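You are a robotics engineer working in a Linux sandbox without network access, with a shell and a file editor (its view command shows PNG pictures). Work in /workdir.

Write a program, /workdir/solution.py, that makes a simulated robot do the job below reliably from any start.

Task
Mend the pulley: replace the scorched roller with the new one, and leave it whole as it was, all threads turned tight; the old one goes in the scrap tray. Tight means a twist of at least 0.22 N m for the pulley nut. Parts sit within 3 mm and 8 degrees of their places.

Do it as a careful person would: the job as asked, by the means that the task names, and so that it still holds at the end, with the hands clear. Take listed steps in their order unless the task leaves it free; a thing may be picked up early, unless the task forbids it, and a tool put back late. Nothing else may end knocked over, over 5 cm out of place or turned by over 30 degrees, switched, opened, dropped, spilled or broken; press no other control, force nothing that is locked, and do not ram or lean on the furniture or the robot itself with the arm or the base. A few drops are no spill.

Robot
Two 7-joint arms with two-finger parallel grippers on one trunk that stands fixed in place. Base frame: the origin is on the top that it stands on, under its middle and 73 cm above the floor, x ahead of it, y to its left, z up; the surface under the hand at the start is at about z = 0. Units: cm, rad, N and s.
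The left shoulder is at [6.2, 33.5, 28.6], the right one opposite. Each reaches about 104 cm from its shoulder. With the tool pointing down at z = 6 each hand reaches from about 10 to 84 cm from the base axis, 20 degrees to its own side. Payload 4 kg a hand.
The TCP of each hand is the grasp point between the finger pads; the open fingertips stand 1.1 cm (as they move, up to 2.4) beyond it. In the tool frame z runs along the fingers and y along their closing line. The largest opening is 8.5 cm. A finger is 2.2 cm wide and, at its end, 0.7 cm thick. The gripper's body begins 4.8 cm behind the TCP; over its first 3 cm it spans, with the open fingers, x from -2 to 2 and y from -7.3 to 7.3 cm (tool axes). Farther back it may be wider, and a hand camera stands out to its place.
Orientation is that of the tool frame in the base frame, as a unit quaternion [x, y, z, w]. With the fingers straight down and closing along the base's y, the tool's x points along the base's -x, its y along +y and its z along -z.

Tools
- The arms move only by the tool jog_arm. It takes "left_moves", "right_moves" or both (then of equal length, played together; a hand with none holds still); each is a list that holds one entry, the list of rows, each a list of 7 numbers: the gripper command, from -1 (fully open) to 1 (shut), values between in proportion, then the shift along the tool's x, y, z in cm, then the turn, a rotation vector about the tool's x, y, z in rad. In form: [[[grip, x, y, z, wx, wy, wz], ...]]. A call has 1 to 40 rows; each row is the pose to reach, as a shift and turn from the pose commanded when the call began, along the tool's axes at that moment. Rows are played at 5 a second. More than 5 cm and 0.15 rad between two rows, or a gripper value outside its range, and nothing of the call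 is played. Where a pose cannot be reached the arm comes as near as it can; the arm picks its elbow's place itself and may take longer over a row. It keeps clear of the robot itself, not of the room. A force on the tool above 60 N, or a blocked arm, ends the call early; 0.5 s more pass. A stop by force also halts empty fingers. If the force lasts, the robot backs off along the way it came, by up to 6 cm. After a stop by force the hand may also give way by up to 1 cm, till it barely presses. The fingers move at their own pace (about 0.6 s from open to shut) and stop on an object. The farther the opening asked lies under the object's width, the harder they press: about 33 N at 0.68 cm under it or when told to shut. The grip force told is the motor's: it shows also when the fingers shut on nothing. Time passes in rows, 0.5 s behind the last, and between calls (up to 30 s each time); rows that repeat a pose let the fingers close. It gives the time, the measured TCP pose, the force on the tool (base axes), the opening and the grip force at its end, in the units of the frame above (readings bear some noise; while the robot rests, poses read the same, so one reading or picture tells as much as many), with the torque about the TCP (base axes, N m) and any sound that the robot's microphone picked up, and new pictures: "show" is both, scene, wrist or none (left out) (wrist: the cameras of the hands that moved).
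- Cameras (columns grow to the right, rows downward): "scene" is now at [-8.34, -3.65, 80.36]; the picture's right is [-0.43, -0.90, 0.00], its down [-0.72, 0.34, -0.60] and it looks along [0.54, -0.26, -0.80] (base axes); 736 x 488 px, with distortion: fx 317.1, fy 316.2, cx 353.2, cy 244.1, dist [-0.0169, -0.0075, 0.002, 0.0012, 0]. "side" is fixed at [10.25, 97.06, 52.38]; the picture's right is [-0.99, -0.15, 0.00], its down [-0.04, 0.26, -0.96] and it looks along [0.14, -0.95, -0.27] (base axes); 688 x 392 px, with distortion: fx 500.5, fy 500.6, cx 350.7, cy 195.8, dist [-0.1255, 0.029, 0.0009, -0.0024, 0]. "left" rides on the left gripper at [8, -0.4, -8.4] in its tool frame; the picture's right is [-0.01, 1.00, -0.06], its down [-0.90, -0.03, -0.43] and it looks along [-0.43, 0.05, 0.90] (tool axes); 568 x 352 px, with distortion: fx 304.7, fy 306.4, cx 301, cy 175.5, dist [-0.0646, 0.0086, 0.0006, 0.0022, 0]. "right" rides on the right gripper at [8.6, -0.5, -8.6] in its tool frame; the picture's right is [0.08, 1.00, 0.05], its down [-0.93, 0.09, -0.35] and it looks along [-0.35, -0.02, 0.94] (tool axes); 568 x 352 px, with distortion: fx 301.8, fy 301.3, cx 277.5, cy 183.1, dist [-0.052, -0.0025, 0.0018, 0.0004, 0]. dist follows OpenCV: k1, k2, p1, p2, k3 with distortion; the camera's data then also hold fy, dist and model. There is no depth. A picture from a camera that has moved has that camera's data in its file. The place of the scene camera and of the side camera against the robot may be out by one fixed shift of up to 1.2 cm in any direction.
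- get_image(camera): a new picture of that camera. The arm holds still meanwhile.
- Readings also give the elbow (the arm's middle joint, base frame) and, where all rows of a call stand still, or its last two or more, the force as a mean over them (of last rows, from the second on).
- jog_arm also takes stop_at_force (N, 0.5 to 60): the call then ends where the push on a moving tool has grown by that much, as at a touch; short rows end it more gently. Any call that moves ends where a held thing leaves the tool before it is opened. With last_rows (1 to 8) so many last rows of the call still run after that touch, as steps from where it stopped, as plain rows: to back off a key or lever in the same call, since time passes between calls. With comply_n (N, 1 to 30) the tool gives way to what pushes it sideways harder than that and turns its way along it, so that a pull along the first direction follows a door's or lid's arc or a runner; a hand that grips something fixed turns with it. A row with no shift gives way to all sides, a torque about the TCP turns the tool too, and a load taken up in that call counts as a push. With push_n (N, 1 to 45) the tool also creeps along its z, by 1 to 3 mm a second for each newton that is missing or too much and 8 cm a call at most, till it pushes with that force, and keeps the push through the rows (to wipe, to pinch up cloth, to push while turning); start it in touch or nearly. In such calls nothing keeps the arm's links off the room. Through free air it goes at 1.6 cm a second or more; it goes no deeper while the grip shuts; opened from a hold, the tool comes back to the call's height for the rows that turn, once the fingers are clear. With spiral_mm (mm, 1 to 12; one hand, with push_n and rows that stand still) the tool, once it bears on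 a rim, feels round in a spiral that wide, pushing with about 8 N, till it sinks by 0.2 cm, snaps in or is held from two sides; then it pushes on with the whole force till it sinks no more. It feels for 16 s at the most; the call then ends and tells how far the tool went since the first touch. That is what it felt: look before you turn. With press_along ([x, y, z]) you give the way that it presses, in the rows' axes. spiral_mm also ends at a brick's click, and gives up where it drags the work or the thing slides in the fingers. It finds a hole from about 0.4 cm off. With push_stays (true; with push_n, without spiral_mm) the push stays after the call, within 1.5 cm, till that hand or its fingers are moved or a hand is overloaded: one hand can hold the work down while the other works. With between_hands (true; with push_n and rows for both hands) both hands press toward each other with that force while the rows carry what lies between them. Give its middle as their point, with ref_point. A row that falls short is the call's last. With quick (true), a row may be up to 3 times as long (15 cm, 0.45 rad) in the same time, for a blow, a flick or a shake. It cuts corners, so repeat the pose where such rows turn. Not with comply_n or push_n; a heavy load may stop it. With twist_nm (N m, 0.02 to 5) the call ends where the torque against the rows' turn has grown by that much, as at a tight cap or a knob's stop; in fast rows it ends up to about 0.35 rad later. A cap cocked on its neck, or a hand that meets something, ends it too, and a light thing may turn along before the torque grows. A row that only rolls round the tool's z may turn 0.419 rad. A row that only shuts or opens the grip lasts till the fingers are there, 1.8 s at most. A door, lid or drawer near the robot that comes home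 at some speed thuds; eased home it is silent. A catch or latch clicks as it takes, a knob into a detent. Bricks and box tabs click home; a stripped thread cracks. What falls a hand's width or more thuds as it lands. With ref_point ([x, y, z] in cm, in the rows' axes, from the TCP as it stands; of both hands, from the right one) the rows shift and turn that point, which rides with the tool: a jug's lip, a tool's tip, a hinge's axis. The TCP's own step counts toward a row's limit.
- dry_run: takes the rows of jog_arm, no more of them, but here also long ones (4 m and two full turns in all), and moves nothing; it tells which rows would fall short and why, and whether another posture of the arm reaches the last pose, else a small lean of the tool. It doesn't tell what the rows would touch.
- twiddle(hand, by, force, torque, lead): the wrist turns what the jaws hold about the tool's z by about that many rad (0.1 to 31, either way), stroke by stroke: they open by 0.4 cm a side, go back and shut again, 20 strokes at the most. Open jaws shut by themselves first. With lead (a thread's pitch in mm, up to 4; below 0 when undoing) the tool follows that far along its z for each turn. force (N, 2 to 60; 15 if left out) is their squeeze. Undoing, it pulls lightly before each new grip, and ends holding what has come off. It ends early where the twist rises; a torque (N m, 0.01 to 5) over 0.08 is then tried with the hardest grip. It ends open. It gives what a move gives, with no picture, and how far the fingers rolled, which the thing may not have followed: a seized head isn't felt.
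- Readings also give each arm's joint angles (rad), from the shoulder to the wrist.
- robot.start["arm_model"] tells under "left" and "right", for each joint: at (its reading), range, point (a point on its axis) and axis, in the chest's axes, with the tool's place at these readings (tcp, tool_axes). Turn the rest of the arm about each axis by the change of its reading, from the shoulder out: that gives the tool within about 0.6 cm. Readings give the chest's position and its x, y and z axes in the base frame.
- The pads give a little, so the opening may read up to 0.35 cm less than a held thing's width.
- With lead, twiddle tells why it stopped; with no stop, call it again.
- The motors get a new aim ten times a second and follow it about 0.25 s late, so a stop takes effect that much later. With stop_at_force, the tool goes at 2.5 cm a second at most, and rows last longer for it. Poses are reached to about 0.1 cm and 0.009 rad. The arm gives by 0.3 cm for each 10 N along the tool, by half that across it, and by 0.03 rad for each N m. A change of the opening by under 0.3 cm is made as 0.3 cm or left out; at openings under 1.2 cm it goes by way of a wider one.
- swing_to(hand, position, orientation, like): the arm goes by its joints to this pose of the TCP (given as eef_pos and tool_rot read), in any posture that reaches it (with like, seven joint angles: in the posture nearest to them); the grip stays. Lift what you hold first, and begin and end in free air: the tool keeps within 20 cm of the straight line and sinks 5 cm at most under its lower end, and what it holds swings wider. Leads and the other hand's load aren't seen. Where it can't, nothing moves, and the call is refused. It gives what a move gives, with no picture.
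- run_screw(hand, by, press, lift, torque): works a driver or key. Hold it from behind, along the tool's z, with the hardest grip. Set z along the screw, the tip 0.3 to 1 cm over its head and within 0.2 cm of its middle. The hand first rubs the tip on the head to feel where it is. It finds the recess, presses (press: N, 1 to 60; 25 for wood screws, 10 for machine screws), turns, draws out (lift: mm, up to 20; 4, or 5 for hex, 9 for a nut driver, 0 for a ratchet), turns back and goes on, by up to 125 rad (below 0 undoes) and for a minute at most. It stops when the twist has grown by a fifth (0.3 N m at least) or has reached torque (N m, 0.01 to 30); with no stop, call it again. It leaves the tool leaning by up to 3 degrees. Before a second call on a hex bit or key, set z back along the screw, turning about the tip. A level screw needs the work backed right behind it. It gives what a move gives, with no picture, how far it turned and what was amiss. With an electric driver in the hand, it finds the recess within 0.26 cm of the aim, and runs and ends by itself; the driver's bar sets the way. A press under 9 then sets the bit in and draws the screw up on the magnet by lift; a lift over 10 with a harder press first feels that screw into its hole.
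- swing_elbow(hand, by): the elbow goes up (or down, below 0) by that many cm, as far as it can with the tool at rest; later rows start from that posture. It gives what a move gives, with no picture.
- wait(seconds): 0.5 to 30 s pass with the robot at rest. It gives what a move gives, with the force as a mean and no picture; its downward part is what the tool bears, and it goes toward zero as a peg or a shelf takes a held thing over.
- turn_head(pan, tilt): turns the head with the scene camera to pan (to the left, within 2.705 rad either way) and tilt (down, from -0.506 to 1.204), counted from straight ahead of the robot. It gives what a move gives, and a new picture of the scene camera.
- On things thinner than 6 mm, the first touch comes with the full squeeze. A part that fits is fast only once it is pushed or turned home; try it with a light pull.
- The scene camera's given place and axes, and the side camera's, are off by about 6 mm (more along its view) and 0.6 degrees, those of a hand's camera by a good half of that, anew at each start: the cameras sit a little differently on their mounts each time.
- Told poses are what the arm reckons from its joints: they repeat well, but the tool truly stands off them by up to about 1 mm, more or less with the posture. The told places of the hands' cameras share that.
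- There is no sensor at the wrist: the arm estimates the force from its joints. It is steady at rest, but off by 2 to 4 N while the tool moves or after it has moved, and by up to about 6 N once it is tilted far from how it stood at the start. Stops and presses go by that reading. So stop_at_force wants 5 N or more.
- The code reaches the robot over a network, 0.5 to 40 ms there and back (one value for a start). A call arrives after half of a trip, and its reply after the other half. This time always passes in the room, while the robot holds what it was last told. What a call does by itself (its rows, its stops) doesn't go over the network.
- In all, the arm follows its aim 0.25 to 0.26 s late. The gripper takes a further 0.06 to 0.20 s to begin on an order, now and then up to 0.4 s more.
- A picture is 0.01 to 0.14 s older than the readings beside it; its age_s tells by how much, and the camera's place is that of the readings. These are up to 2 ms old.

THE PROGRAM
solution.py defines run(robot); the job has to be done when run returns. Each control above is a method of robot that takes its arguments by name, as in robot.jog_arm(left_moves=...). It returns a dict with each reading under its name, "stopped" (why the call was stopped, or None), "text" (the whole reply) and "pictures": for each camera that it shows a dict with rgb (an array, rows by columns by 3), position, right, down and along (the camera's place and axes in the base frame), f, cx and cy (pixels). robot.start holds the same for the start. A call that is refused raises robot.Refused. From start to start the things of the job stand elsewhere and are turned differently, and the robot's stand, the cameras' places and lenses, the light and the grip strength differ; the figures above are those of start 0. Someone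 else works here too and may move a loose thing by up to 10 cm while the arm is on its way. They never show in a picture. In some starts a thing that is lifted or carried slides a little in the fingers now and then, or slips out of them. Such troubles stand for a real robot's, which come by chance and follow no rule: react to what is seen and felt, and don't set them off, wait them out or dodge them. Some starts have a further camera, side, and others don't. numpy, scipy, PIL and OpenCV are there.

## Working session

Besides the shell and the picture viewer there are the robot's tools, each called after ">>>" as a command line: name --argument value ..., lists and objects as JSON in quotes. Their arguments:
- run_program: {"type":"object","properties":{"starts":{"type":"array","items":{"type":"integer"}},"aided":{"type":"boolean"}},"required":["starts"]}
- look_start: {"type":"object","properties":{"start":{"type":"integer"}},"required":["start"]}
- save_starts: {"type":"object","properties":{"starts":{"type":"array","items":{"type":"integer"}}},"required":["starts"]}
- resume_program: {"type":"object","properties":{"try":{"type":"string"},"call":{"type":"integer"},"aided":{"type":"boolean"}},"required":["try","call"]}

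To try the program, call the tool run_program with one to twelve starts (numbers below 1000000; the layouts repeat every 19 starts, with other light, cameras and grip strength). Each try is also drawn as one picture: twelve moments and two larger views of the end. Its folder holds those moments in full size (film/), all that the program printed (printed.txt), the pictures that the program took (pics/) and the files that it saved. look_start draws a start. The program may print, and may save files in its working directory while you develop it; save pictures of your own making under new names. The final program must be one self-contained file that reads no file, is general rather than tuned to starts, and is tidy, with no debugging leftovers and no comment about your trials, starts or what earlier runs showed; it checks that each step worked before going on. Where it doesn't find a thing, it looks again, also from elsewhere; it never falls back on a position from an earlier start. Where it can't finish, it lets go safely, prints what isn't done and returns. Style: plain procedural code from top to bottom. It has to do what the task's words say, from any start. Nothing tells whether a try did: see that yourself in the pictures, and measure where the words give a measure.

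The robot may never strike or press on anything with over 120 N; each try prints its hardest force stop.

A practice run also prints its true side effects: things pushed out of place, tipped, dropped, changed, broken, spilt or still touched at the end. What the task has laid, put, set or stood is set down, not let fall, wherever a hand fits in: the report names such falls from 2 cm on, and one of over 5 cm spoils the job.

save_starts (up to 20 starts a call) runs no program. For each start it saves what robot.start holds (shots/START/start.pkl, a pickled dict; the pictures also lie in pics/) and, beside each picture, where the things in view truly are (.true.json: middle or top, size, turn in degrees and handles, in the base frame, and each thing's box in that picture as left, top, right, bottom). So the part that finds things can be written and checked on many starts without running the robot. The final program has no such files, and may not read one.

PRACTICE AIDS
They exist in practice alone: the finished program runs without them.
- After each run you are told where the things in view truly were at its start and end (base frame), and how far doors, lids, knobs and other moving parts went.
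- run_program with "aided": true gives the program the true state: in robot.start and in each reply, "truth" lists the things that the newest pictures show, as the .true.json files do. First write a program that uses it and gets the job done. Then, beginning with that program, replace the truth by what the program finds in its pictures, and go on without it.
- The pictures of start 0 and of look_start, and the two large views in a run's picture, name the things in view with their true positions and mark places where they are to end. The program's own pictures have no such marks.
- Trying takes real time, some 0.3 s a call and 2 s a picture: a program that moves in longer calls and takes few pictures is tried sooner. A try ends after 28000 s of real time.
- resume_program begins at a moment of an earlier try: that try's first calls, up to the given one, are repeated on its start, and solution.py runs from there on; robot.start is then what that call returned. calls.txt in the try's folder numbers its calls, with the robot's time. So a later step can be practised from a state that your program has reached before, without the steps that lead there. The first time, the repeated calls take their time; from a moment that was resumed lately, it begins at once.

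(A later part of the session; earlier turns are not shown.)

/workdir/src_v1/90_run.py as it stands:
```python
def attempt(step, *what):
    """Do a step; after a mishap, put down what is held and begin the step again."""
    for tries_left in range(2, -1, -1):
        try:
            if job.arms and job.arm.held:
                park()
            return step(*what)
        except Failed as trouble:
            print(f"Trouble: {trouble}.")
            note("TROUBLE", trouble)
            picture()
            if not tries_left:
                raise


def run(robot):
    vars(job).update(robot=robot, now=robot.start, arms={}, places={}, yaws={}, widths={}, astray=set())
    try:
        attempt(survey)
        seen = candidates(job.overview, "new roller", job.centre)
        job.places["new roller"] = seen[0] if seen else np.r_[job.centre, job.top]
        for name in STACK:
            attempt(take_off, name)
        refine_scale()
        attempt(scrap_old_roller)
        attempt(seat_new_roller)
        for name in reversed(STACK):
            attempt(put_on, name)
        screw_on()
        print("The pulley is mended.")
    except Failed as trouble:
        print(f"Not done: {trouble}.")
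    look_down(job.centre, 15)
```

```bash
cd /workdir && cat src/60_steps.py
```

```text
# ---------------------------------------------------------------- handling

def grip(name, narrowest, widest=None, squeeze=SQUEEZE):
    """Close the fingers; they have to stop at the thing's width."""
    width = jaws(narrowest * job.scale - np.clip(0.68 * squeeze / job.arm.strength, 0.28, 0.8))
    if reading("grasp_force") < 8 or not narrowest * job.scale - 0.25 < width < (widest or narrowest) * job.scale + 0.22:
        jaws(max(width, narrowest * job.scale) + 0.45)
        raise Failed(f"the fingers did not close on the {name}")
    job.arm.held, job.arm.held_width, job.arm.held_lean = name, width, job.arm.goal[4]
    job.misses.clear()


def let_go(width):
    job.arm.held = None
    jaws(width)


def grip_part(name, squeeze=SQUEEZE):
    part = STACK[name]
    grip(name, part.width, part.width * 1.155 if name == "nut" else None, squeeze)
    if name != "nut":
        job.widths[name] = job.arm.held_width


def open_for(name):
    return STACK[name].width * job.scale + (1.4 if name == "nut" else 1.1)


def drawn_back(width):
    """How much the fingertips draw back as the fingers open."""
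    return 5.7 - np.sqrt(5.7 ** 2 - ((width - 1.25) / 2) ** 2)


def seat_height(name):
    """The fingertips' height when they hold a part that has slid down the shaft as far as it goes."""
    return job.top - ((LEAD_IN if name == "nut" else STACK[name].depth) - STACK[name].hold) * job.scale


def reach_down(pose, slack=0.2):
    """Go down to a pose, or to no more than the slack above it; tells whether the way was free."""
    for _ in range(3):
        move(pose, step=0.5, touch=10)
        if measured()[2] < pose[2] + 0.2:
            return True
    if measured()[2] > pose[2] + slack:
        raise Failed("something is in the fingers' way")
    move(at_height(measured()[2] + 0.15), free=False)
    return False


def lower_held(lowest):
    """Lower the held thing till it rests, and let go."""
    name = job.arm.held
    height = feel_down(lowest, step=0.25)
    if height is None:
        raise Failed(f"there is nothing to set the {name} on")
    move(at_height(height + 0.03), free=False)
    job.places[name], job.yaws[name] = job.arm.goal[:3].copy(), job.arm.goal[3]
    job.astray.discard(name)
    let_go(job.arm.held_width + 1.1)


def set_down(pose):
    travel(pose + [0, 0, 1.5, 0, 0])
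    lower_held(pose[2] - 2.0)


def pinch_pose(places, yaw, lean=0.0):
    """The pose that has the fingertips, or with a lean their lower corners, at a place."""
    shift = np.r_[-np.clip(2.5 * lean, -0.5, 0.5) * unit(yaw), FINGER_WIDTH / 2 * abs(np.sin(lean))]
    return level(level(places + shift, yaw), lean)


def park(tilt=0.0):
    """Set the held thing down where it can be pinched from two sides: at its parking place, or any free one."""
    name, points = job.arm.held, job.bench.points[::8, ::8]
    if name in job.parking and not tilt:
        places, hold = [job.parking[name]], STACK[name].hold * job.scale
    else:
        free = np.minimum(on_map(job.bench.bare, points), room_for(name, points, job.board)) > 3.5
        places, hold = points[free], radius_of(name) - 0.7 * np.sin(tilt)
    places, choices = np.array([np.r_[place[:2], floor_at(place) + hold] for place in places]), []
    for yaw in ANY_YAW:
        before, after = (pinch_pose(places, yaw, job.arm.held_lean + more) for more in (0, tilt))
        costs = np.min([pinch_crowding(pinch_pose(places, yaw), side) for side in (-1, 1)], axis=0)
        costs += 0.02 * apart(places, job.centre) + tilt * (job.board - places[:, 2] + (name in STACK) * crowding(before))
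        best = np.argmin(costs + crowding(after))
        choices.append((after[best], 2 * costs[best]))
    set_down(best_pose(*zip(*choices)))


def straddle(name, pose, width):
    """Put the open fingers round a part that lies on something, at the height for holding it."""
    part = STACK[name]
    travel(pose + [0, 0, part.height + 0.5, 0, 0], width=width)
    touched = feel_down(pose[2] - 1.7, step=0.3)
    if touched is None:
        raise Failed(f"there is nothing where the {name} was seen")
    touched += drawn_back(width) - drawn_back(part.width * job.scale)
    give = 0.25 if on_sheave(pose) else 0.0     # the loose plate rocks
    floor = np.clip(pose[2], touched - 0.3, touched + give)
    move(at_height(touched + 0.15 if name == "plate" else floor + part.hold * job.scale - 0.03), free=False)


def pick_up(name, place, leans):
    """Grip a part that lies flat, either side up, from where there is room; the hand leans if it has to."""
    part = STACK[name]
    widest = part.width if name == "plate" else 2 * part.radius
    poses = [pinch_pose(place + [0, 0, 0.3], yaw, lean) for yaw in ANY_YAW for lean in leans]
    straddle(name, best_grip(name, poses, widest * job.scale + 1.1, lean_cost=5), widest * job.scale + 1.1)
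    grip(name, part.width, widest)


def tip_over(name):
    """Grip a part across its rim and set it down a quarter turn further on."""
    grip(name, STACK[name].width, 2 * STACK[name].radius)
    park(tilt=TURN / 4)
    job.astray.add(name)


def lay_flat(name, place, turn):
    """Tip over a part that stands on its edge."""
    middle, width = place + [0, 0, radius_of(name) - 0.45], 2 * radius_of(name) + 1.3
    pose = best_grip(name, [np.r_[middle[:2] + shift * unit(turn), middle[2], turn + side, BACK_LEAN]
                            for side in (0, np.pi) for shift in (0, -0.4, 0.4)], width)
    travel(pose + [0, 0, 3, 0, 0], width=width)
    reach_down(pose, slack=1.5)
    tip_over(name)


def upside_down(name, place):
    """The dog shows it by the slant of its teeth, the nut by having its flange where the flats should be felt."""
    if name not in ("dog", "nut"):
        return False
    pick_up(name, place, [0.0])
    shot = picture()
    let_go(open_for(name))
    note("slant", tooth_fit(shot, 1), tooth_fit(shot, -1), job.arm.held_width / job.scale)
    return tooth_fit(shot, -1) > tooth_fit(shot, 1) if name == "dog" else job.arm.held_width > 2.35 * job.scale


def turn_over(name, place):
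    """Two quarter turns; in between, the part stands on its edge while the open hand leans back round it."""
    pick_up(name, place, [BACK_LEAN])
    middle = (place + [0, 0, size_of(name)[1] / 2] - job.arm.goal[:3]) @ tool_axes(*job.arm.goal[3:])
    tip_over(name)
    pose = job.arm.goal
    middle = pose[:3] + tool_axes(*pose[3:]) @ middle
    move(at_height(pose[2] + 0.4), [*middle[:2], pose[2] + 0.4, pose[3], BACK_LEAN])
    reach_down(at_height(middle[2] - 0.55))
    tip_over(name)


def put_right(name):
    """See to it that a part lies right side up at its parking place; gives its place and turn."""
    for _ in range(8):
        place, turn, on_edge = locate_part(name)
        if on_edge:
            lay_flat(name, place, turn)
        elif name in job.astray or apart(place, job.parking[name]) > 1.5:
            job.tumbled.add(name)
            pick_up(name, place, [0.0, -0.2, 0.2, -0.4, 0.4])
            park()
        elif name in job.tumbled and upside_down(name, place):
            turn_over(name, place)
        else:
            job.tumbled.discard(name)
            return place, turn
    raise Failed(f"the {name} does not stay as it is put")


def take_centred(name):
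    """Pick a part up with its bore on the tool's axis: one pinch centres it, a second one crosswise holds it.

    Gives the hand's pose for putting it over the shaft."""
    place, spin = put_right(name)
    yaw = job.yaws[name]
    straddle(name, best_pose([pinch_pose(place, yaw + side * TURN / 4) for side in (-1, 1)],
                             [2 * pinch_crowding(pinch_pose(place, yaw), side) for side in (-1, 1)]), open_for(name))
    height = job.arm.goal[2]
    grip_part(name)
    first = measured()
    let_go(open_for(name))
    move(at_height(height + 0.3), [*place[:2], height + 0.3, yaw], [*place[:2], height, yaw])
    grip_part(name)
    off_axis = (first - measured())[:2] @ unit(yaw)
    yaw = work_yaw()
    if name == "plate":
        yaw += wrap(measured()[3] + job.spin - spin - yaw, TURN / 3)
    return np.r_[job.centre - off_axis * unit(yaw), job.top + STACK[name].hold + 0.9, yaw, 0.0]


def grip_on_shaft(name):
    travel([*job.centre, job.top + 0.8, work_yaw()], width=open_for(name))
    reach_down(at_height(seat_height(name)))
    return grip_part(name)


def fell_on_shaft(name):
    """Whether a part that slipped from the fingers is on the shaft; if so, it is held."""
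    if name not in job.astray:
        return False
    try:
        grip_on_shaft(name)
    except Failed:
        return False
    job.astray.discard(name)
    del job.places[name]
    return True


# ---------------------------------------------------------------- the nut

def feel_centre():
    """Closed on the nut, the hand is drawn to the shaft's axis along the closing line."""
    pose = measured()
    closing = unit(pose[3] + TURN / 4)
    job.centre = job.centre + closing * (closing @ (pose[:2] - job.centre))


def grip_nut(height, yaw, squeeze=SQUEEZE):
    """Take hold of the nut on its thread, where it does not count as carried."""
    move([*job.centre, height, yaw])
    grip_part("nut", squeeze)
    job.arm.held = None
    feel_centre()


def nut_lifts():
    """Try the gripped nut with a light pull."""
    before = measured()[2]
    move(at_height(before + 0.35), hold=1, free=False)
    lifted = measured()[2] > before + 0.22
    move(at_height(before), free=False)
    return lifted


def nut_gap():
    """How far the nut's top stands over its place, by touch."""
    move([*job.centre, job.top + 1.2, job.arm.goal[3]])
    jaws(1.5 * job.scale)
    height = feel_down(job.top - 1.0)
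    move(at_height(job.top + 1.2))
    jaws(open_for("nut"))
    if height is None:
        raise Failed("the nut is not on the shaft")
    note("nut gap", height - job.top + (STACK["nut"].depth - STACK["nut"].height) * job.scale)
    return height - job.top + (STACK["nut"].depth - STACK["nut"].height) * job.scale


def pulley_turn():
    """How far the whole pulley has turned on the board, as seen past the fingers."""
    shot, turns = picture(), np.arange(-0.6, 0.6, 0.01)
    contrasts = [notch_contrasts(shot, np.r_[job.centre, job.spin + turn, job.scale], floor_at(job.centre))
                 for turn in turns]
    scores = (np.maximum(contrasts, 0) ** 2).sum(1)
    note("turn", turns[scores.argmax()], scores.max())
    return turns[scores.argmax()] if scores.max() > 0.1 else 0.0


def loosen():
    """The first stroke: press down so that the pulley stays put, and harder if it goes along all the same."""
    last = job.arm.goal[3] + STROKE
    for press in (0.5, 0.6, 0.6):
        move(at_height(job.arm.goal[2] - press), free=False)
        for _ in range(4):
            roll(job.arm.goal[3] + 0.3)
            turn = pulley_turn()
            if turn > 0.1:
                roll(job.arm.goal[3] - turn)
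                break
        else:
            move(at_height(measured()[2]), free=False)
            roll(last, 0.07)
            return
    raise Failed("the pulley turns along with its nut")


def unscrew():
    """Turn the nut stroke by stroke till a light pull lifts it."""
    first = bearing(job.centre) + np.pi - STROKE / 2
    for squeeze in (SQUEEZE, 3 * SQUEEZE):
        travel([*job.centre, job.top + 0.8, first], width=open_for("nut"))
        height = job.top - 0.82 * job.scale
        flange = feel_down(height, step=0.4)
        height = height if flange is None else flange + 0.2
        for stroke in range(12):
            grip_nut(min(height + stroke * FEED, seat_height("nut") - FEED), first, squeeze)
            if stroke:
                roll(first + STROKE, FEED)
            else:
                loosen()
            feel_centre()
            if nut_lifts():
                job.arm.held = "nut"
                note("strokes", stroke + 1)
                return
            let_go(open_for("nut"))
            roll(first)
    raise Failed("the nut does not come off")


def tighten_stroke():
    """Turn in small steps; gives the twist at which the nut has stopped, or None.

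    It has when its corners force the jaws apart, which takes the grip's whole twist, or when the
    twist felt is far beyond that reading's noise, or when the pulley begins to go along."""
    flats = STACK["nut"].width * job.scale
    narrowest, twists = reading("opening"), [0.0] * 5
    for _ in range(24):
        roll(job.arm.goal[3] - STROKE / 24, -FEED / 24)
        twists.append(reading("ft_torque")[2])
        narrowest, twist = min(narrowest, reading("opening")), twists[-1] - np.median(twists)
        if reading("opening") > narrowest + 0.11 and narrowest < flats + 0.14:
            return max(twist, reading("grasp_force") * flats / np.sqrt(3) / 100)
        if twist > 2.4 * TIGHT or (twist > 1.3 * TIGHT and pulley_turn() < -0.08):
            return twist
    return None


def start_nut():
    """Turn the nut, with a light press, till its thread holds it."""
    first = bearing(job.centre) + np.pi + STROKE / 2
    travel([*job.centre, job.top + 1.2, first], width=open_for("nut"))
    for stroke in range(6):
        grip_nut(seat_height("nut") - 0.05 * stroke, first)
        move(at_height(measured()[2] - 0.15), free=False)
        roll(first - STROKE, -FEED)
        caught = not nut_lifts()
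        let_go(open_for("nut"))
        roll(first)
        if caught:
            note("caught", stroke + 1)
            return
    raise Failed("the nut does not take its thread")


def tighten_nut():
    """Run the nut down till it is near its seat, then go on gently, pressing the pulley to the board."""
    first = bearing(job.centre) + np.pi + STROKE / 2
    gap, twist = nut_gap(), None
    job.spin += pulley_turn()
    for _ in range(16):
        grip_nut(job.top + max(gap, 0) - 0.95 * job.scale, first, 1.3 * SQUEEZE)
        if gap > 3 * FEED:
            roll(first - STROKE, -FEED)
        else:
            move(at_height(measured()[2] - 0.5), free=False)
            twist = tighten_stroke()
            move(at_height(measured()[2]), free=False)
            job.arm.aim_samples = 0
        feel_centre()
        let_go(open_for("nut"))
        if twist is not None:
            break
        gap -= FEED
        roll(first)
    note("tight", twist, gap)
    if twist is None or twist < TIGHT:
        raise Failed("the nut does not get tight")
    if abs(nut_gap()) > 0.25:
        raise Failed("the nut is not down on its seat")
    print(f"The nut is tightened with about {twist:.2f} N m.")


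# ---------------------------------------------------------------- the steps of the job

def take_off(name):
    if name in job.places and not fell_on_shaft(name):
        put_right(name)
        return
    if name == "plate" and not job.arm.held:
        contrast, fit = fit_plate(look_down(job.centre), job.centre, floor_at(job.centre), 2, [job.scale])
        note("plate", contrast, fit, job.centre, np.degrees(job.spin), np.degrees(fit[2]))
        if contrast > 0.28:
            job.spin += wrap(fit[2] - job.spin, TURN / 3)
    if not job.arm.held:
        unscrew() if name == "nut" else grip_on_shaft(name)
    move(at_height(job.top + 2.5), step=1.0, free=False)
    picture()  # DEV
    park()


def put_on(name):
    seat = seat_height(name)
    if not fell_on_shaft(name):
        pose = take_centred(name)
        picture()  # DEV
        travel(pose)
        picture()  # DEV
        height = feel_down(seat - 0.6, step=0.25)
        if height is not None and height > job.top + (STACK[name].hold - 0.4) * job.scale:
            move(at_height(height + 0.05), free=False)
            jog(np.zeros((3, 6)), push_n=6, spiral_mm=4)
            forget_aim()
            height = feel_down(seat - 0.6)
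        if name == "plate":
            for turn in (0.03, -0.03, 0.06, -0.06, 0.1, -0.1):
                if height is not None and seat + 0.35 < height < seat + 2:
                    move(at_height(height + 0.2), [*job.arm.goal[:2], height + 0.2, pose[3] + turn], free=False)
                    height = feel_down(seat - 0.6)
        note("seated", name, None if height is None else height - seat)
        if height is None or height > seat + 0.35:
            raise Failed(f"the {name} does not go onto its seat")
        move(at_height(height + 0.02), free=False)
        del job.places[name]
    let_go(open_for(name))


def seat_pose():
    place, outward = seat_places()[job.seat] + [0, 0, 0.08], job.spin + job.seat * TURN / 6
    return best_pose([np.r_[place, outward + turn, 0.0] for turn in (0, np.pi)])


def gripped_in_seat(name):
    """Take a roller by its ends if it lies properly in the seat that is being mended."""
    pose = seat_pose()
    travel(pose + [0, 0, 2.5, 0, 0], width=SEAT_OPENING * job.scale + 0.2)
    try:
        reach_down(pose)
        grip(name, ROLLER_LENGTH)
    except Failed:
        return False
    if measured()[2] > pose[2] + 0.25:
        let_go(SEAT_OPENING * job.scale + 0.2)
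    return job.arm.held is not None


def take_roller(name):
    """Pick a loose roller up by its ends; first lay it down if it stands, or move it if it is hemmed in."""
    for _ in range(4):
        roller = locate_roller(name)
        ends, others = roller_grips(roller)
        by_ends = bool(ends) and crowding(ends).min() < crowding(others).min() + 25
        width = (ROLLER_LENGTH if by_ends else 2 * ROLLER_RADIUS) * job.scale + 1
        pose = best_grip(name, ends if by_ends else others, width)
        go_near(backed_off(pose, 3), width=width)
        central = reach_down(pose, slack=1.0) and apart(pose, roller.place) < 0.1
        grip(name, ROLLER_LENGTH, None if by_ends else np.hypot(ROLLER_LENGTH, 2 * ROLLER_RADIUS))
        if (by_ends and central) or name == "old roller":
            return
        park(tilt=1.4 if roller.stands and not on_sheave(roller.place) else 0.0)
    raise Failed(f"the {name} cannot be taken by its ends")


def scrap_old_roller():
    good = good_rollers()
    if good.sum() != 5:
        raise Failed("five good rollers are not to be seen")
    job.seat = int(good.argmin())
    if not gripped_in_seat("old roller"):
        if "old roller" not in job.places:
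            raise Failed("the fingers did not close on the old roller")
        take_roller("old roller")
    locate_tray()
    place = job.tray.mean(0)
    set_down(best_pose([np.r_[place, floor_at(place) + radius_of("old roller"), yaw, lean]
                        for yaw in ANY_YAW for lean in (0.0, 0.4)]))
    if not old_roller_in_tray():
        job.astray.add("old roller")
        raise Failed("the old roller is not in the tray")


def seat_new_roller():
    if not ("new roller" in job.astray and good_rollers().all() and gripped_in_seat("new roller")):
        take_roller("new roller")
    pose = seat_pose()
    travel(pose + [0, 0, 2.5, 0, 0])
    height = feel_down(pose[2] - 0.6, step=0.25)
    note("roller seated", None if height is None else height - pose[2])
    if height is None or height > pose[2] + 0.6:
        raise Failed("the new roller does not go into its seat")
    move(at_height(height + 0.08), free=False)
    let_go(SEAT_OPENING * job.scale + 0.1)
    job.places["new roller"] = pose[:3]
    job.astray.add("new roller")
    if not good_rollers().all():
        raise Failed("the new roller is not in its seat")
    job.astray.discard("new roller")
```

```bash
cd /workdir && cat src/00_head.py src/10_motion.py src/90_run.py
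```

```text
"""Mend the pulley: take its stack off the shaft, swap the scorched roller, and build it up again.

Lengths are in cm and angles in rad. A pose is [x, y, z, yaw, lean] of the point between the
fingertips. The pulley's measures are nominal ones; they are multiplied by job.scale, which is measured.
"""
from collections import namedtuple
from types import SimpleNamespace

import cv2
import numpy as np
from scipy import ndimage
from scipy.optimize import least_squares, minimize
from scipy.spatial.transform import Rotation

TURN = 2 * np.pi
TIP = 2.38                  # nearly shut fingertips beyond the TCP
WRIST = 33.0                # from the fingertips to the wrist's middle
WIDEST, FINGER_WIDTH = 8.5, 2.2
NEAREST, FARTHEST = 25.0, 70.0      # reach from a shoulder with the fingers pointing down
ALOFT = 34.0                # fingertips at this height clear what stands on the bench
WORK_ANGLE = TURN / 3       # the wrist's angle for work on the shaft
STROKE = TURN * 2 / 3
ANY_YAW = np.arange(0, TURN, TURN / 24)
BACK_LEAN = -0.45           # from here the hand can lean a quarter turn forward and stay off the bench

# Spheres (x, y, z, radius) that stand for the hand and its camera, from the fingertips in the tool's axes.
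HAND = np.array([(0, 2, -2.5, 1.2), (0, -2, -2.5, 1.2), (0, 3.8, -6, 1.7), (0, -3.8, -6, 1.7), (0, 5, -9, 1.8),
                 (0, -5, -9, 1.8), (0, 0, -13, 4.2), (0, 0, -20, 5), (0, 0, -28, 5.5), (8.3, 0, -12, 3.2)])

PULLEY_HEIGHT = 12.1        # from the board to the shaft's end; depths count down from that end
NOTCH_RADIUS, NOTCH_DEPTH, NOTCH_ANGLES = 5.2, 5.05, np.radians([30, 150, 270])
SEAT_RADIUS, SEAT_DEPTH, SEAT_OPENING = 3.6, 6.7, 1.9
ROLLER_RADIUS, ROLLER_LENGTH = 1.0, 1.5
SHEAVE_RADIUS, POST_DEPTH = 6.25, 4.5
FOOT_HALF, FOOT_HEIGHT = 7.0, 1.2
TRAY_SIZE, TRAY_HEIGHT, TRAY_FLOOR = (9.7, 11.6), 2.3, 0.4
BOARD_THICKNESS, CLOTH_HEIGHT = 1.2, 5.5
PLATE_GUESS, SIZES = 8.0, np.arange(0.82, 1.22, 0.05)     # the plate's height and sizes to try before measuring
MAP_CELL = 0.25
NUT_CANT = 0.28             # of its axis, when the nut lies on its side
LEAD_IN = 0.8               # the nut slides this far down the shaft before its thread takes
FEED = 0.085                # and then goes this far in a stroke
TIGHT = 0.22                # N m
SQUEEZE = 42.0              # N; on the nut's flats this can pass on about twice that twist

# From the top down. depth: of the underside; width: where gripped; radius: the widest; hold: the fingertips'
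# height over the underside; edges: radius, height and softness of the circles by which it is known.
Part = namedtuple("Part", "depth height width radius hold edges tint")
STACK = {
    "nut": Part(1.5, 1.2, 1.9, 1.25, 0.42, [(0.58, 1.2, 1.0), (1.25, 0.15, 1.0)], (0, -0.03)),
    "washer": Part(2.0, 0.5, 2.69, 1.35, 0.03, [(0.7, 0.5, 1.0), (1.35, 0.4, 1.0)], (0.12, -0.7)),
    "dog": Part(2.9, 0.9, 3.09, 1.56, 0.1, [(0.68, 0.8, 1.0), (1.48, 0.7, 2.0)], (0, -0.03)),
    "spacer": Part(3.9, 1.0, 2.38, 1.2, 0.15, [(0.7, 0.9, 1.0), (1.2, 0.8, 1.0)], (0.37, -0.6)),
    "plate": Part(5.5, 1.6, 3.38, 5.88, 0.6, [], None),
}
# Spots on a tooth of the dog, seen from above: share of the pitch, radius, and the angle that the edge faces.
TEETH, TOOTH = 12, [(0, 1.42, -1.35), (0.2, 1.55, 0), (0.5, 1.48, 0.55), (0.7, 1.38, 0.55)]

job = SimpleNamespace()


class Failed(Exception):
    """A step did not work."""


class Dropped(Failed):
    """The held thing has left the fingers."""


# ---------------------------------------------------------------- geometry

def unit(angle):
    return np.stack([np.cos(angle), np.sin(angle)], -1)


def wrap(angle, period=TURN):
    return (angle + period / 2) % period - period / 2


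def apart(a, b):
    """Distance as seen from above."""
    return np.linalg.norm(np.asarray(a, float)[..., :2] - np.asarray(b, float)[..., :2], axis=-1)


def tool_axes(yaw, lean=0.0):
    """At yaw 0 the camera is on the robot's side of the fingers; a lean raises it over them."""
    return Rotation.from_euler("ZY", np.transpose([yaw, np.pi + lean])).as_matrix()


def shoulder(hand=None):
    return np.array(job.robot.start["arm_model"][hand or job.arm.name]["point"][0][:2])


def bearing(place):
    offset = np.asarray(place)[..., :2] - shoulder()
    return np.arctan2(offset[..., 1], offset[..., 0])


def wrist_angle(place, yaw):
    """Yaw counted from the arm's direction: the last joint's ends lie near 0 and a whole turn."""
    return (yaw - bearing(place)) % TURN


def reach_margin(place, hand=None):
    r = apart(place, shoulder(hand))
    return np.minimum(r - NEAREST, FARTHEST - r)


def within_reach(place, inner, outer):
    """The nearest place that keeps these margins to the limits of reach."""
    return shoulder() + np.clip(apart(place, shoulder()), NEAREST + inner, FARTHEST - outer) * unit(bearing(place))


def off_robot(place):
    """The distance to the trunk or to the idle arm's shoulder, whichever is less."""
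    return np.minimum(apart(place, (0, 0)) - 4, apart(place, shoulder() * [1, -1]) - 10.5)


# ---------------------------------------------------------------- moving

def reading(name):
    return job.now[f"{job.arm.name}_{name}"]


def measured_tcp():
    return np.array(reading("eef_pos")), Rotation.from_quat(reading("tool_rot")).as_matrix()


def measured():
    place, axes = measured_tcp()
    return np.r_[place + TIP * axes[:, 2], np.arctan2(-axes[0, 1], axes[1, 1]), np.arcsin(axes[2, 0])]


def forget_aim():
    """Rows count from the commanded pose, which is not told: take it anew from the measured one."""
    job.arm.aim, job.arm.goal, job.arm.aim_samples = measured_tcp(), measured(), 1


def refine_aim():
    """After a move through free air, average what is left between the aim and the reading."""
    arm = job.arm
    arm.aim_samples += 1
    gain = max(1 / arm.aim_samples, 0.2)
    (place, axes), (seen_place, seen_axes) = arm.aim, measured_tcp()
    error = Rotation.from_matrix(seen_axes @ axes.T).as_rotvec()
    arm.aim = place + gain * (seen_place - place), Rotation.from_rotvec(gain * error).as_matrix() @ axes


def use_arm(name):
    if name not in job.arms:
        job.arm = SimpleNamespace(name=name, width=WIDEST, held=None, stuck=False, camera_fix=np.zeros(6))
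        job.arms[name] = job.arm
        forget_aim()
        place, axes = measured_tcp()
        shot = job.robot.start["pictures"].get(name) or job.robot.get_image(camera=name)["pictures"][name]
        job.arm.camera_mount = axes.T @ (shot["position"] - place) - [0, 0, TIP]
    job.arm = job.arms[name]


def poses_through(goals, step, turn):
    """Poses along straight lines through the goals; the hand turns the way that its wrist allows."""
    poses, last = [], job.arm.goal
    for goal in goals:
        goal = np.r_[goal, 0.0][:5]
        wrist = wrist_angle(last, last[3]), wrist_angle(goal, goal[3])
        for count in range(max(1, int(np.ceil(np.linalg.norm((goal - last)[:3]) / step - 1e-6))), 200):
            line = np.linspace(last, goal, count + 1)
            line[:, 3] = np.linspace(*wrist, count + 1) + bearing(line)
            if np.linalg.norm(np.diff(line[:, 3:], axis=0), axis=1).max() <= turn:
                break
        poses += list(line[1:])
        last = goal
    return poses


def rows_for(poses):
    """Shifts and turns from the commanded pose; the turns count on past half a turn."""
    (place, axes), rows = job.arm.aim, [np.zeros(6)]
    for pose in poses:
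        to = tool_axes(*pose[3:])
        turn = Rotation.from_matrix(axes.T @ to).as_rotvec()
        if np.linalg.norm(turn - rows[-1][3:]) > np.pi:
            turn *= 1 - TURN / np.linalg.norm(turn)
        rows.append(np.r_[axes.T @ (pose[:3] - TIP * to[:, 2] - place), turn])
    return rows[1:]


def aim_at(pose):
    axes = tool_axes(*pose[3:])
    job.arm.goal, job.arm.aim = pose, (pose[:3] - TIP * axes[:, 2], axes)


def jog(rows, **options):
    """Play rows; raises if the held thing is gone or the arm was kept from its way."""
    arm = job.arm
    rows = [np.r_[np.clip(1 - 2 * arm.width / WIDEST, -1, 1), row].tolist() for row in rows]
    job.now = job.robot.jog_arm(**{f"{arm.name}_moves": [rows]}, **options)
    why = job.now["stopped"] or ""
    if arm.held and ("held thing" in why or reading("grasp_force") < 5):
        name, arm.held = arm.held, None
        forget_aim()
        job.places[name] = arm.goal[:3].copy()
        job.astray.add(name)
        raise Dropped(f"the {name} slipped out of the fingers")
    if "held thing" in why:
        forget_aim()
    if "out of reach" in job.now["text"] or "limit" in why or "blocked" in why:
        forget_aim()
        arm.stuck = True
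        raise Failed(why or "a pose is out of reach")
    return why


def move(*goals, width=None, step=4.4, turn=0.135, hold=0, touch=None, free=True):
    """Go through the goals. With touch (N), stop at such a push, and tell whether there was one."""
    if width is not None:
        job.arm.width = width
    poses = poses_through(goals, step, turn)
    poses += [poses[-1]] * hold
    for first in range(0, len(poses), 40):
        part, origin = poses[first:first + 40], job.arm.goal
        if jog(rows_for(part), **({"stop_at_force": touch} if touch else {})):
            line = (part[-1] - origin)[:3]
            share = (measured() - origin)[:3] @ line / max(line @ line, 1e-6)
            aim_at(np.r_[origin[:3] + share * line, part[-1][3:]])
            return True
        aim_at(part[-1])
    if free and not touch:
        refine_aim()
    return False


def at_height(z):
    pose = job.arm.goal.copy()
    pose[2] = z
    return pose


def feel_down(lowest, step=0.2, force=6):
    """Lower until something is really in the way; gives the fingertips' height there, or None."""
    for _ in range(6):
        if not move(at_height(lowest), step=step, touch=force) and measured()[2] < lowest + 0.15:
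            return None
        height = measured()[2]
        move(at_height(height - 0.25), hold=1, free=False)
        if measured()[2] > height - 0.1:
            return measured()[2]
    return measured()[2]


def jaws(width):
    """Set the opening, and give it once the fingers have come to rest."""
    job.arm.width = width
    for _ in range(3):
        jog(np.zeros((1, 6)))
        if abs(reading("opening") - width) < 0.32 or reading("grasp_force") > 15:
            break
    return reading("opening")


def roll(yaw, rise=0.0):
    """Turn the upright hand to a yaw, the way that its wrist allows."""
    pose = job.arm.goal
    angle = wrist_angle(pose, yaw) - wrist_angle(pose, pose[3])
    shares = np.linspace(0, 1, int(abs(angle) / 0.41) + 2)[1:]
    if jog([[0, 0, -rise * share, 0, 0, -angle * share] for share in shares]):
        forget_aim()
    else:
        aim_at(pose + [0, 0, rise, angle, 0])


def swing(pose):
    """Go by the joints to a pose high in the air, with the elbow up."""
    axes, side = tool_axes(*pose[3:]), 1 if job.arm.name == "right" else -1
    like = [side * bearing(pose), 0.4, 0, 1.5, 0, 1.3, side * (wrist_angle(pose, pose[3]) - np.pi)]
    job.now = job.robot.swing_to(hand=job.arm.name, position=(pose[:3] - TIP * axes[:, 2]).tolist(),
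                                 orientation=Rotation.from_matrix(axes).as_quat().tolist(),
                                 like=[float(angle) for angle in like])
    forget_aim()


def posture_is_good():
    joints, pose = reading("joint angles"), measured()
    side = 1 if job.arm.name == "right" else -1
    upright = side * (wrist_angle(pose, pose[3]) - np.pi)
    return abs(joints[2]) < 0.9 and abs(joints[4]) < 0.45 and abs(joints[6] - upright) < 0.7


def falls_short(goals):
    rows = [np.r_[0, row].tolist() for row in rows_for(poses_through(goals, 8, 0.3))]
    return "would fall short" in job.robot.dry_run(**{f"{job.arm.name}_moves": [rows]})["text"]


def go_aloft(pose):
    """Reach a pose above everything on the bench, setting the arm's posture right if need be."""
    if job.arm.goal[2] < ALOFT:
        move(at_height(max(job.arm.goal[2], 20)), np.r_[within_reach(job.arm.goal, 0, 18), ALOFT, job.arm.goal[3]])
    if posture_is_good() and not falls_short([pose]):
        move(pose)
    else:
        swing(pose)


def rest_arm():
    """Take the hand up and to its own side."""
    pose, way = job.arm.goal, 0.9 * np.sign(shoulder()[1])
    go_aloft(np.r_[shoulder() + 36 * unit(way), ALOFT + 8, way + np.clip(wrist_angle(pose, pose[3]), 0.5, 5.8), 0.0])


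def camera_over(place, height, yaw, lean, back=0.0):
    """The pose that has the hand's camera at this height, over the place or somewhat back from it."""
    camera = np.r_[np.asarray(place[:2]) - back * unit(yaw), height]
    return np.r_[camera - tool_axes(yaw, lean) @ job.arm.camera_mount, yaw, lean]


def free_hand(in_place):
    """Put what is carried down, at its parking place or else right below; let go of what is only gripped."""
    if job.arm.held and in_place:
        lower_held(job.board - BOARD_THICKNESS - 1)
    elif job.arm.held:
        park()
    elif reading("grasp_force") > 8 and reading("opening") > 0.5:
        jaws(reading("opening") + 0.6)


def attempt(purpose, step, *what):
    """Do a step; after a mishap, free the hand and begin the step again."""
    for count in range(6):
        try:
            free_hand(in_place=count > 1 and step is rest_arm)
            return step(*what)
        except (Failed, job.robot.Refused) as trouble:
            print(f"Trouble while trying to {purpose}: {trouble}.")
            note("TROUBLE", purpose, trouble)
            picture()  # DEV
    raise Failed(purpose)


def run(robot):
    vars(job).update(robot=robot, now=robot.start, arms={}, places={}, yaws={}, widths={},
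                     astray=set(), tumbled=set(), misses=[], seat=None)
    use_arm("left")
    try:
        attempt("find the pulley", survey)
        for name in STACK:
            attempt(f"take the {name} off", take_off, name)
        refine_scale()
        attempt("scrap the old roller", scrap_old_roller)
        attempt("seat the new roller", seat_new_roller)
        for name in reversed(STACK):
            attempt(f"put the {name} on", put_on, name)
        attempt("start the nut", start_nut)
        attempt("tighten the nut", tighten_nut)
        print("The pulley is mended.")
    except Failed as purpose:
        print(f"The pulley is not mended. Not done: {purpose}, and all that follows.")
    try:
        attempt("take the hand away", rest_arm)
    except Failed as purpose:
        print(f"Not done: {purpose}.")
```

```bash
cd /workdir && cat src/50_look.py src/55_search.py; cat dev/h2.py
```

```text
# ---------------------------------------------------------------- choosing poses and looking

def floor_at(place):
    """The height of what a small thing would lie on there."""
    if on_sheave(place):
        return job.top - job.scale * (SEAT_DEPTH if "plate" in job.places else NOTCH_DEPTH)
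    if inside(job.foot, place) > 0:
        return job.board + FOOT_HEIGHT * job.scale
    if in_tray(place) > 0:
        return job.board + TRAY_FLOOR
    return job.board - (0 if inside(job.bench.board, place) > -0.4 else BOARD_THICKNESS)


def crowding(poses):
    """A cost for each pose, which grows as the hand comes near things or the arm near its limits."""
    poses = np.reshape(poses, (-1, 5))
    axes, radii = tool_axes(poses[:, 3], poses[:, 4]), HAND[:, 3]
    spots = poses[:, None, :3] + HAND[:, :3] @ axes.transpose(0, 2, 1)
    away, heights = apart(spots, job.centre), spots[..., 2]
    costs = 0.3 * np.maximum(radii + 2 - on_map(job.bench.clear, spots), 0) ** 2
    costs *= np.interp(heights - radii, [22, ALOFT], [1, 0])
    for beside, top in ((away - SHEAVE_RADIUS * job.scale, job.top - POST_DEPTH * job.scale),
                        (away - 1.6, job.top), (np.abs(in_tray(spots)), job.board + TRAY_HEIGHT),
                        (on_map(job.bench.off_cloth, spots), job.board + CLOTH_HEIGHT), (off_robot(spots), np.inf)):
        gaps = np.hypot(np.maximum(beside, 0), np.maximum(heights - top, 0)) - radii
        costs += 10 * np.maximum(1 - gaps, 0) ** 2
    beyond_reach = np.minimum(reach_margin(poses[:, :3] - WRIST * axes[:, :, 2]), 0)
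    near_stop = np.maximum(abs(wrist_angle(poses, poses[:, 3]) - np.pi) - 2.1, 0)
    return costs.sum(1) + beyond_reach ** 2 + 20 * near_stop ** 2


def pinch_crowding(poses, side):
    """The worst crowding on the quarter turn between two crosswise pinches."""
    return np.max([crowding(np.add(poses, [0, 0, 0, side * turn, 0])) for turn in np.linspace(0, TURN / 4, 5)], axis=0)


def finger_crowding(name, poses, width):
    """A cost for each pose: of things that are near its open fingertips, and of like poses that have missed."""
    poses = np.array(poses)
    spots = np.add.outer(FINGER_WIDTH * np.array([-0.5, 0, 0.5]), 1j * np.array([width / 2, width / 2 + 0.8])).ravel()
    spots = np.outer(np.exp(1j * poses[:, 3]), np.r_[spots, -spots])
    gaps = room_for(name, poses[:, None, :2] + np.stack([spots.real, spots.imag], -1), floor_at(poses.mean(0)))
    missed = [np.maximum(1 - apart(poses, miss) / 1.2, 0) * np.cos(poses[:, 3] - miss[3]) ** 8 for miss in job.misses]
    return 20 * np.maximum(1 - gaps.min(1), 0) ** 2 + 20 * np.sum(missed, axis=0)


def way_to(pose):
    """Goals that lead to a pose by way of a height that clears the pulley, with a halt at the corners."""
    height = job.top + 3
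    over = [at_height(height)] if job.arm.goal[2] < height - 0.6 else []
    over += [np.r_[pose[:2], height, pose[3:]]] if pose[2] < height - 0.6 else []
    return [goal for goal in over for _ in range(2)] + [pose]


def best_pose(poses, extra_costs=0.0):
    """The pose that is least crowded, the way to it included, or one nearly as good if the arm cannot get there."""
    def cost(pose):
        way = crowding([job.arm.goal] + poses_through(way_to(pose), 4, 0.35))
        turn = wrist_angle(pose, pose[3]) - wrist_angle(job.arm.goal, job.arm.goal[3])
        return way[-1] + way.max() - max(way[0], way[-1]) + 0.3 * abs(turn) + abs(pose[4])

    costs = np.array([cost(pose) for pose in poses]) + np.ravel(extra_costs)
    good = [poses[index] for index in costs.argsort()[:12] if costs[index] < costs.min() + 4]
    return next((pose for pose in good if not falls_short(way_to(pose))), good[0])


def best_grip(name, poses, width, lean_cost=0.0):
    """The best of these poses for closing on a thing; beside a wall the fingers may take it off their middle."""
    shifts = (0.0, -0.7, 0.7)
    costs = [lean_cost * abs(pose[4]) + 14 * abs(shift) for pose in poses for shift in shifts]
    poses = [pose + np.r_[shift * unit(pose[3]), 0, 0, 0] for pose in poses for shift in shifts]
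    job.misses.append(best_pose(poses, finger_crowding(name, poses, width) + costs))
    return job.misses[-1]


def travel(pose, **options):
    if job.arm.stuck or falls_short(way_to(pose)):
        job.arm.stuck = False
        go_aloft(np.r_[within_reach(job.arm.goal, 10, 18), ALOFT + 3, job.arm.goal[3], 0.0])
        if falls_short(way_to(pose)):
            raise Failed("a pose is out of reach")
    move(*way_to(pose), **options)


def look_down(place, height=0.0):
    """A picture from over a place, with the fingers higher than the pulley."""
    height += job.top + 15
    travel(best_pose([camera_over(place, height, yaw, 0.25, 2) for yaw in ANY_YAW]))
    return picture()


def backed_off(pose, distance):
    return np.r_[pose[:3] - distance * tool_axes(*pose[3:])[:, 2], pose[3:]]


def go_near(pose, **options):
    """Go straight to a pose close by if that way is free, else by way of the safe height."""
    way = crowding(poses_through([pose], 2, 0.3))
    if apart(pose, job.arm.goal) < 3 and way.max() < max(way[0], way[-1]) + 1:
        move(pose, **options)
    else:
        travel(pose, **options)


def find_pulley():
    """Choose the hand, and get a view from above with the pulley in its middle."""
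    contrast, fit = fit_plate(job.robot.start["pictures"]["scene"], (38, 0), PLATE_GUESS, 38, SIZES)
    hand = "left" if reach_margin(fit, "left") > 2 or contrast < 0.2 else "right"
    use_arm("right" if hand == "left" else "left")
    rest_arm()
    use_arm(hand)
    job.arm.width = 0.0
    places = [fit[:2]] * (contrast > 0.2) + [shoulder() + 42 * unit(-np.sign(shoulder()[1]) * a) for a in (0.9, 0.4, 1.2)]
    for _ in range(8):
        place = places.pop(0)
        side = np.sign(shoulder()[1])
        go_aloft(camera_over(place, 48, side * max(0, side * bearing(place) + 0.7), 0.25, 4))
        shot = picture()
        contrast, fit = fit_plate(shot, place, PLATE_GUESS, 24, SIZES)
        if contrast > 0.28 and apart(fit, place) < 6:
            return shot, fit, PLATE_GUESS
        places = [fit[:2]] * (contrast > 0.28) + places + [place]
    raise Failed("the pulley is not to be seen")


def survey():
    """Measure the pulley by sight and touch; find the tray and room to lay the parts down."""
    views = [find_pulley()]
    place = views[0][1][:2]
    for turn in (TURN * 3 / 4, TURN / 4):
        move([*place, 18.0, bearing(place) + turn], width=WIDEST)
        shot = picture()
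        contrast, fit = fit_plate(shot, place, PLATE_GUESS, 3, SIZES)
        if contrast < 0.28:
            raise Failed("the pulley is not where it was")
        views.append((shot, fit, PLATE_GUESS))
    job.centre, job.top, job.spin, job.scale = fit_pulley(views)

    move([*job.centre, job.top + 2.5, work_yaw()], width=0.0, hold=3)
    move(at_height(job.top + 1.0))
    top = feel_down(job.top - 1.5)
    if top is None:
        raise Failed("the shaft is not where it was seen")
    move(at_height(top + 1))
    job.arm.strength, job.views = reading("grasp_force") + 10, views
    job.centre, job.top, job.spin, job.scale = fit_pulley(views, top)
    job.board = job.top - PULLEY_HEIGHT * job.scale

    overview = job.overview = dict(views[0][0], fix=job.arm.camera_fix)
    job.arm.board_colour = board_colour(overview)
    job.foot, job.tray = fit_foot(overview), fit_tray(overview)
    if job.tray is None:
        raise Failed("the scrap tray is not to be seen")
    map_bench(overview)
    seen = candidates(overview, "new roller", job.centre)
    job.places["new roller"] = seen[0] if seen else np.r_[job.centre, job.top]
    job.astray = set() if seen else {"new roller"}
    choose_parking()
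    note("survey", job.centre, job.top, np.degrees(job.spin), job.scale, job.arm.camera_fix[:3], *job.parking.values())


def refine_scale():
    """The widths felt of the round parts give the scale better than the pictures did."""
    felt = sum(job.widths.values()) / sum(STACK[name].width for name in job.widths)
    job.scale = fit_pulley(job.views, job.top, felt)[-1]
    job.board = job.top - PULLEY_HEIGHT * job.scale
    note("scale", felt * 100, job.scale * 100, job.arm.camera_fix[:3])


def work_yaw():
    return bearing(job.centre) + WORK_ANGLE


def onto_floor(shot, point, above):
    """Follow the line of sight through a point down to where it is that far above what lies beneath."""
    for z in np.arange(job.top - 3, job.board - 2, -0.1):
        place = along_sight(shot, point, z + above)
        if z <= floor_at(place):
            return np.r_[place[:2], floor_at(place) + above]


def sightings(shot, name, near, reach):
    """What may be a small thing at the level of near, the best first: (score, place, turn, whether on its edge)."""
    found = [(score, place, 0.0, False) for score, place in (fit_ring(shot, name, near, reach) if name in STACK else [])]
    for place in roller_candidates(shot, name, near + [0, 0, radius_of(name)], reach):
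        fit = fit_roller(shot, name, place)
        found.append((min(fit.score, 0.5 + fit.score / 20), fit.place, fit.yaw, not fit.stands))
    if name in STACK:
        found = [entry for entry in found if entry[0] > (0.33 if change_at(shot, entry[1]) > 0.17 else 0.55)]
    return sorted(found, key=lambda entry: -entry[0])


def candidates(shot, name, spot):
    """Places in a picture where a loose thing may be, the likeliest first."""
    if name == "plate":
        contrast, fit = fit_plate(shot, spot, job.board, 25, job.scale * np.array([0.96, 1.0, 1.04]))
        return [np.r_[fit[:2], floor_at(fit)]] * (contrast > 0.2)
    found, places = [], []
    for near, reach in ((np.r_[spot[:2], job.board], 24), (np.r_[job.centre, floor_at(job.centre)], 6)):
        found += [(score, onto_floor(shot, place, place[2] - near[2])) for score, place, _, _ in
                  sightings(shot, name, near, reach) if score > 0.2 and abs(floor_at(place) - near[2]) < 3]
    for _, place in sorted(found, key=lambda entry: -entry[0]):
        if on_map(job.bench.clear, place) > 0 and reach_margin(place) > -11 and all(apart(place, p) > 2 for p in places):
            places.append(place)
    return places[:3]


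def search(name):
    """Gives places to examine: where the thing was left, then what is seen from there and from all round."""
    last = job.places[name]
    if name not in job.astray:
        yield last
    around = [job.centre + 18 * unit(angle) for angle in (-1.7, 1.7)]
    for spot, height in [(last, 6), (job.centre, 15)] + [(spot, 15) for spot in around]:
        spot = within_reach(spot, 5, 5 + height / 2)
        yield from candidates(look_down(spot, height), name, spot)


def locate_part(name):
    """Where a part of the stack lies, how it is turned, and whether it is on its edge."""
    for place in search(name):
        shot, near = look_down(place), np.r_[place[:2], floor_at(place)]
        if name == "plate":
            face = near[2] + (STACK[name].depth - NOTCH_DEPTH) * job.scale
            contrast, fit = fit_plate(shot, near, face, 2, [job.scale])
            note("plate", contrast, fit, np.degrees(fit[2]))
            if contrast > 0.28:
                return np.r_[fit[:2], near[2]], fit[2], False
            continue
        score, seen = fit_ring(shot, name, near, 2)[0]
        note(name, score, seen)
        if score > 0.4 and apart(seen, job.places[name]) < 0.6:
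            return seen, 0.0, False
        for score, seen, turn, on_edge in sightings(shot, name, near, 2):
            note(name, score, seen, turn, on_edge)
            if score > 0.35 and apart(seen, near) < 3:
                return np.r_[seen[:2], floor_at(seen)], turn, on_edge
    raise Failed(f"the {name} is nowhere to be seen")


def roller_grips(roller):
    """Poses that take a roller by its ends, and others that take it anyhow; on end or in the sheave it has only those."""
    if on_sheave(roller.place):
        return [], [np.r_[roller.place[:2], floor_at(roller.place) + 0.1, yaw, 0.0] for yaw in ANY_YAW]
    if roller.stands:
        return [], [np.r_[roller.place, yaw, -0.4] for yaw in ANY_YAW]
    return ([np.r_[roller.place, roller.yaw + side * TURN / 4, lean] for side in (-1, 1) for lean in (0, -0.2, 0.2, -0.4, 0.4)],
            [np.r_[roller.place - [0, 0, 0.45], roller.yaw + turn, lean] for turn in (0, np.pi) for lean in (0, 0.3)])


def locate_roller(name):
    """Find a roller and look at it from close by, from the side that it will be taken from."""
    for place in search(name):
        shot, place = look_down(place), np.r_[place[:2], floor_at(place) + radius_of(name)]
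        nearby = roller_candidates(shot, name, place, 3)
        roller = fit_roller(shot, name, nearby[0]) if nearby else None
        for look in range(3):
            note(name, roller)
            if roller is None or roller.score < 0.3:
                break
            if on_sheave(roller.place):
                return roller
            ends, _ = roller_grips(roller)
            pose = best_pose(ends or [np.r_[roller.place, yaw, 0.0] for yaw in ANY_YAW])
            go_near(backed_off(pose, 4.5), width=ROLLER_LENGTH * job.scale + 1)
            shot = picture()
            nearby = roller_candidates(shot, name, np.r_[roller.place[:2], place[2]], 3)
            roller = fit_roller(shot, name, nearby[0]) if nearby else None
            if roller and roller.score > 0.37 and apart(roller.place, pose) < 1:
                if roller.stands or abs(wrap(roller.yaw - pose[3], np.pi)) > 1.3 or look == 2:
                    note(name, roller)
                    return roller
    raise Failed(f"the {name} is nowhere to be seen")


def good_rollers():
    """For each of the six seats, whether an orange roller is seen in it."""
    shot = look_down(job.centre)
    patches = np.array([colours(shot, grid(place, place[2] + 0.9, 0.5, 0.1)) for place in seat_places()])
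    orange = np.median(patches[..., 0] - patches[..., 2], axis=(1, 2))
    note("seats", orange)
    return orange > max(0.17, 0.45 * np.median(orange))


def locate_tray():
    for spot, height in ((job.tray.mean(0), 4), (job.tray.mean(0), 20), (job.centre, 20)):
        shot = look_down(within_reach(spot, 5, 5 + height / 2), height)
        corners = fit_tray(shot)
        if corners is not None:
            job.tray = corners
            return shot
    raise Failed("the scrap tray is nowhere to be seen")


def old_roller_in_tray():
    shot = locate_tray()
    points = grid(job.tray.mean(0), job.board + TRAY_HEIGHT, 8, 0.15)
    grey = roller_likeness(blur(colours(shot, points), 0.7), "old roller") > 0.12
    return opened(grey & (in_tray(points) > 0.3), 5).any()



# practice harness: open the fingers in mid-air now and then, within the whole job
BUDGET={'nut':1,'washer':1,'dog':1,'spacer':1,'old roller':1,'new roller':1,'plate':0}
_jog=jog; _R=[]
def jog(rows,**o):
    if not _R: _R.append(np.random.default_rng(int(abs(job.robot.start['left_eef_pos'][0])*100)))
    name=job.arm.held; far=np.linalg.norm(np.array(rows)[-1,:2])>4
    if not(name and far and not o and BUDGET[name]>0 and _R[0].random()<(0.4 if name in STACK else 0.8)): return _jog(rows,**o)
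    BUDGET[name]-=1; j=int(_R[0].integers(1,len(rows))); rows=(list(rows)+[rows[-1]]*2)[:j+3][:40]
    g=[1-2*job.arm.width/WIDEST]*j+[1-2*(job.arm.held_width+1.5)/WIDEST]*3
    job.now=job.robot.jog_arm(**{job.arm.name+'_moves':[[np.r_[x,r].tolist() for x,r in zip(g,rows)]]})
    job.arm.width=job.arm.held_width+1.5; job.arm.held=None; forget_aim()
    job.places[name]=job.arm.goal[:3].copy(); job.astray.add(name); note('DROP',name)
    raise Dropped(name[0])
def print(*a,**k):
    import builtins
    if not str(a[0]).startswith('Trouble'): builtins.print(*a,**k)
```

```bash
cd /workdir && cat dev/trace.py | head -60; cat tv.sh; ls runs | tail -20; grep -n "seats" runs/033_start*/trace.txt | head -4
```

```text
# ---- dev tracing
import pickle as _pk, sys as _sys, time as _time
_N=[0]; _T={}
def _who():
    f=_sys._getframe(2); n=[]
    while f and len(n)<3:
        if f.f_code.co_name not in('move','run','<lambda>','_run','_jog2','<module>','_run_code','_run_module_as_main','run_path','_run_module_code'): n.append(f.f_code.co_name)
        f=f.f_back
    return '<'.join(n)
class _Spy:
    def __init__(s,r): s._r=r; s.start=r.start; s.Refused=r.Refused; s.log=open('trace.txt','w'); s.n=0
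    def __getattr__(s,name):
        f=getattr(s._r,name)
        def g(**kw):
            s.n+=1
            r=f(**kw); who=_who()
            if name=='get_image':
                d=dict(r['pictures'][kw['camera']]); d.update(truth=r.get('truth'),who=who,pose=measured(),fix=job.arm.camera_fix if kw['camera']==job.arm.name else np.zeros(6),held=job.arm.held,
                    state={k:v for k,v in vars(job).items() if k not in('robot','now','bench','overview')})
                fn='p%03d_%s.pkl'%(s.n,'_'.join(who.split('<')[1:])); _pk.dump(d,open(fn,'wb'))
                print(s.n,'PIC',fn,file=s.log)
                for t in r.get('truth') or []:
                    if 'centre' not in t or 'tilt' not in t or t['name'] in('pulley leaflet','pulley board'): continue
                    nm=t['name']
                    if nm=='roller':
                        if 4<t['centre'][2]<7.6: continue
                    v=(t['centre'],t['yaw'],t['tilt']); o=_T.get(nm)
                    if o is None or np.abs(np.subtract(o[0],v[0])).max()>0.15 or abs(o[1]-v[1])>2 or abs(o[2]-v[2])>2:
                        _T[nm]=v; print('      TRUE',nm,*v,file=s.log)
            elif name=='dry_run':
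                if 'short' in r['text']: print(s.n,'DRY',who,r['text'][r['text'].find('('):][:170],file=s.log)
            else:
                h=job.arm.name; old=job.now; job.now=r; m=measured(); job.now=old
                ex=[l for l in r['text'].split('\n') if not l.startswith(('time','left_','right_','chest','head','left joints','right joints','stopped','stops so far'))]
                print(s.n,r['time'],h[0],who.replace('jog<',''),'[%.2f %.2f %.2f] %.1f'%(*m[:3],np.degrees(m[3])),'F',*r[h+'_wrist_force'],'T',r[h+'_ft_torque'][2],'w',r[h+'_opening'],round(r[h+'_grasp_force']),'q%.1f %.1f %.1f e%.0f'%(*r[h+'_joint angles'][2::2],r[h+'_elbow'][2]),(r['stopped'] or '').split('): ')[-1][:50],' / '.join(ex)[:200],file=s.log)
            s.log.flush()
            return r
        return g
def _fmt(x):
    if isinstance(x,SimpleNamespace): return _fmt(list(vars(x).values()))
    if isinstance(x,(list,tuple,np.ndarray)): return '['+' '.join(map(_fmt,x))+']'
    return '%.2f'%x if isinstance(x,(float,np.floating)) else str(x)
def note(*a):
    print('   #',job.robot.n,*map(_fmt,a),file=job.robot.log)
_run=run
def run(robot):
    t=_time.time()
    try: _run(_Spy(robot))
    finally: _pk.dump({k:v for k,v in vars(job).items() if k not in('robot','now')},open('job.pkl','wb'))
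    print('real %.0f s, cpu %.0f'%(_time.time()-t,_time.process_time()))
#!/bin/bash
# tv.sh run from to : compact trace between call numbers
awk -v a=$2 -v b=$3 '/^[0-9]/{n=$1} n>=a&&n<=b' /workdir/runs/$1/trace.txt | sed -E 's/ q-?[0-9.]+ -?[0-9.]+ -?[0-9.]+ e[0-9]+//; s/the force on the tool changed.*/TOUCH/; s/^([0-9]+) [0-9.]+ [lr] /\1 /; s/ T -?[0-9.]+//' | cut -c1-140
034_start100
034_start101
034_start102
034_start103
034_start104
034_start105
034_start106
034_start107
034_start108
034_start109
035_start0
035_start5
035_start6
035_start7
037_start1
037_start10
037_start2
037_start3
037_start8
037_start9
runs/033_start59/trace.txt:170:   # 158 seats [0.70 0.63 0.70 0.76 0.81 0.12]
runs/033_start59/trace.txt:202:   # 200 seats [0.68 0.66 0.71 0.74 0.79 0.70]
runs/033_start61/trace.txt:165:   # 152 seats [0.69 0.64 0.68 0.74 0.06 0.73]
runs/033_start61/trace.txt:213:   # 214 seats [0.69 0.65 0.67 0.71 0.72 0.73]
```

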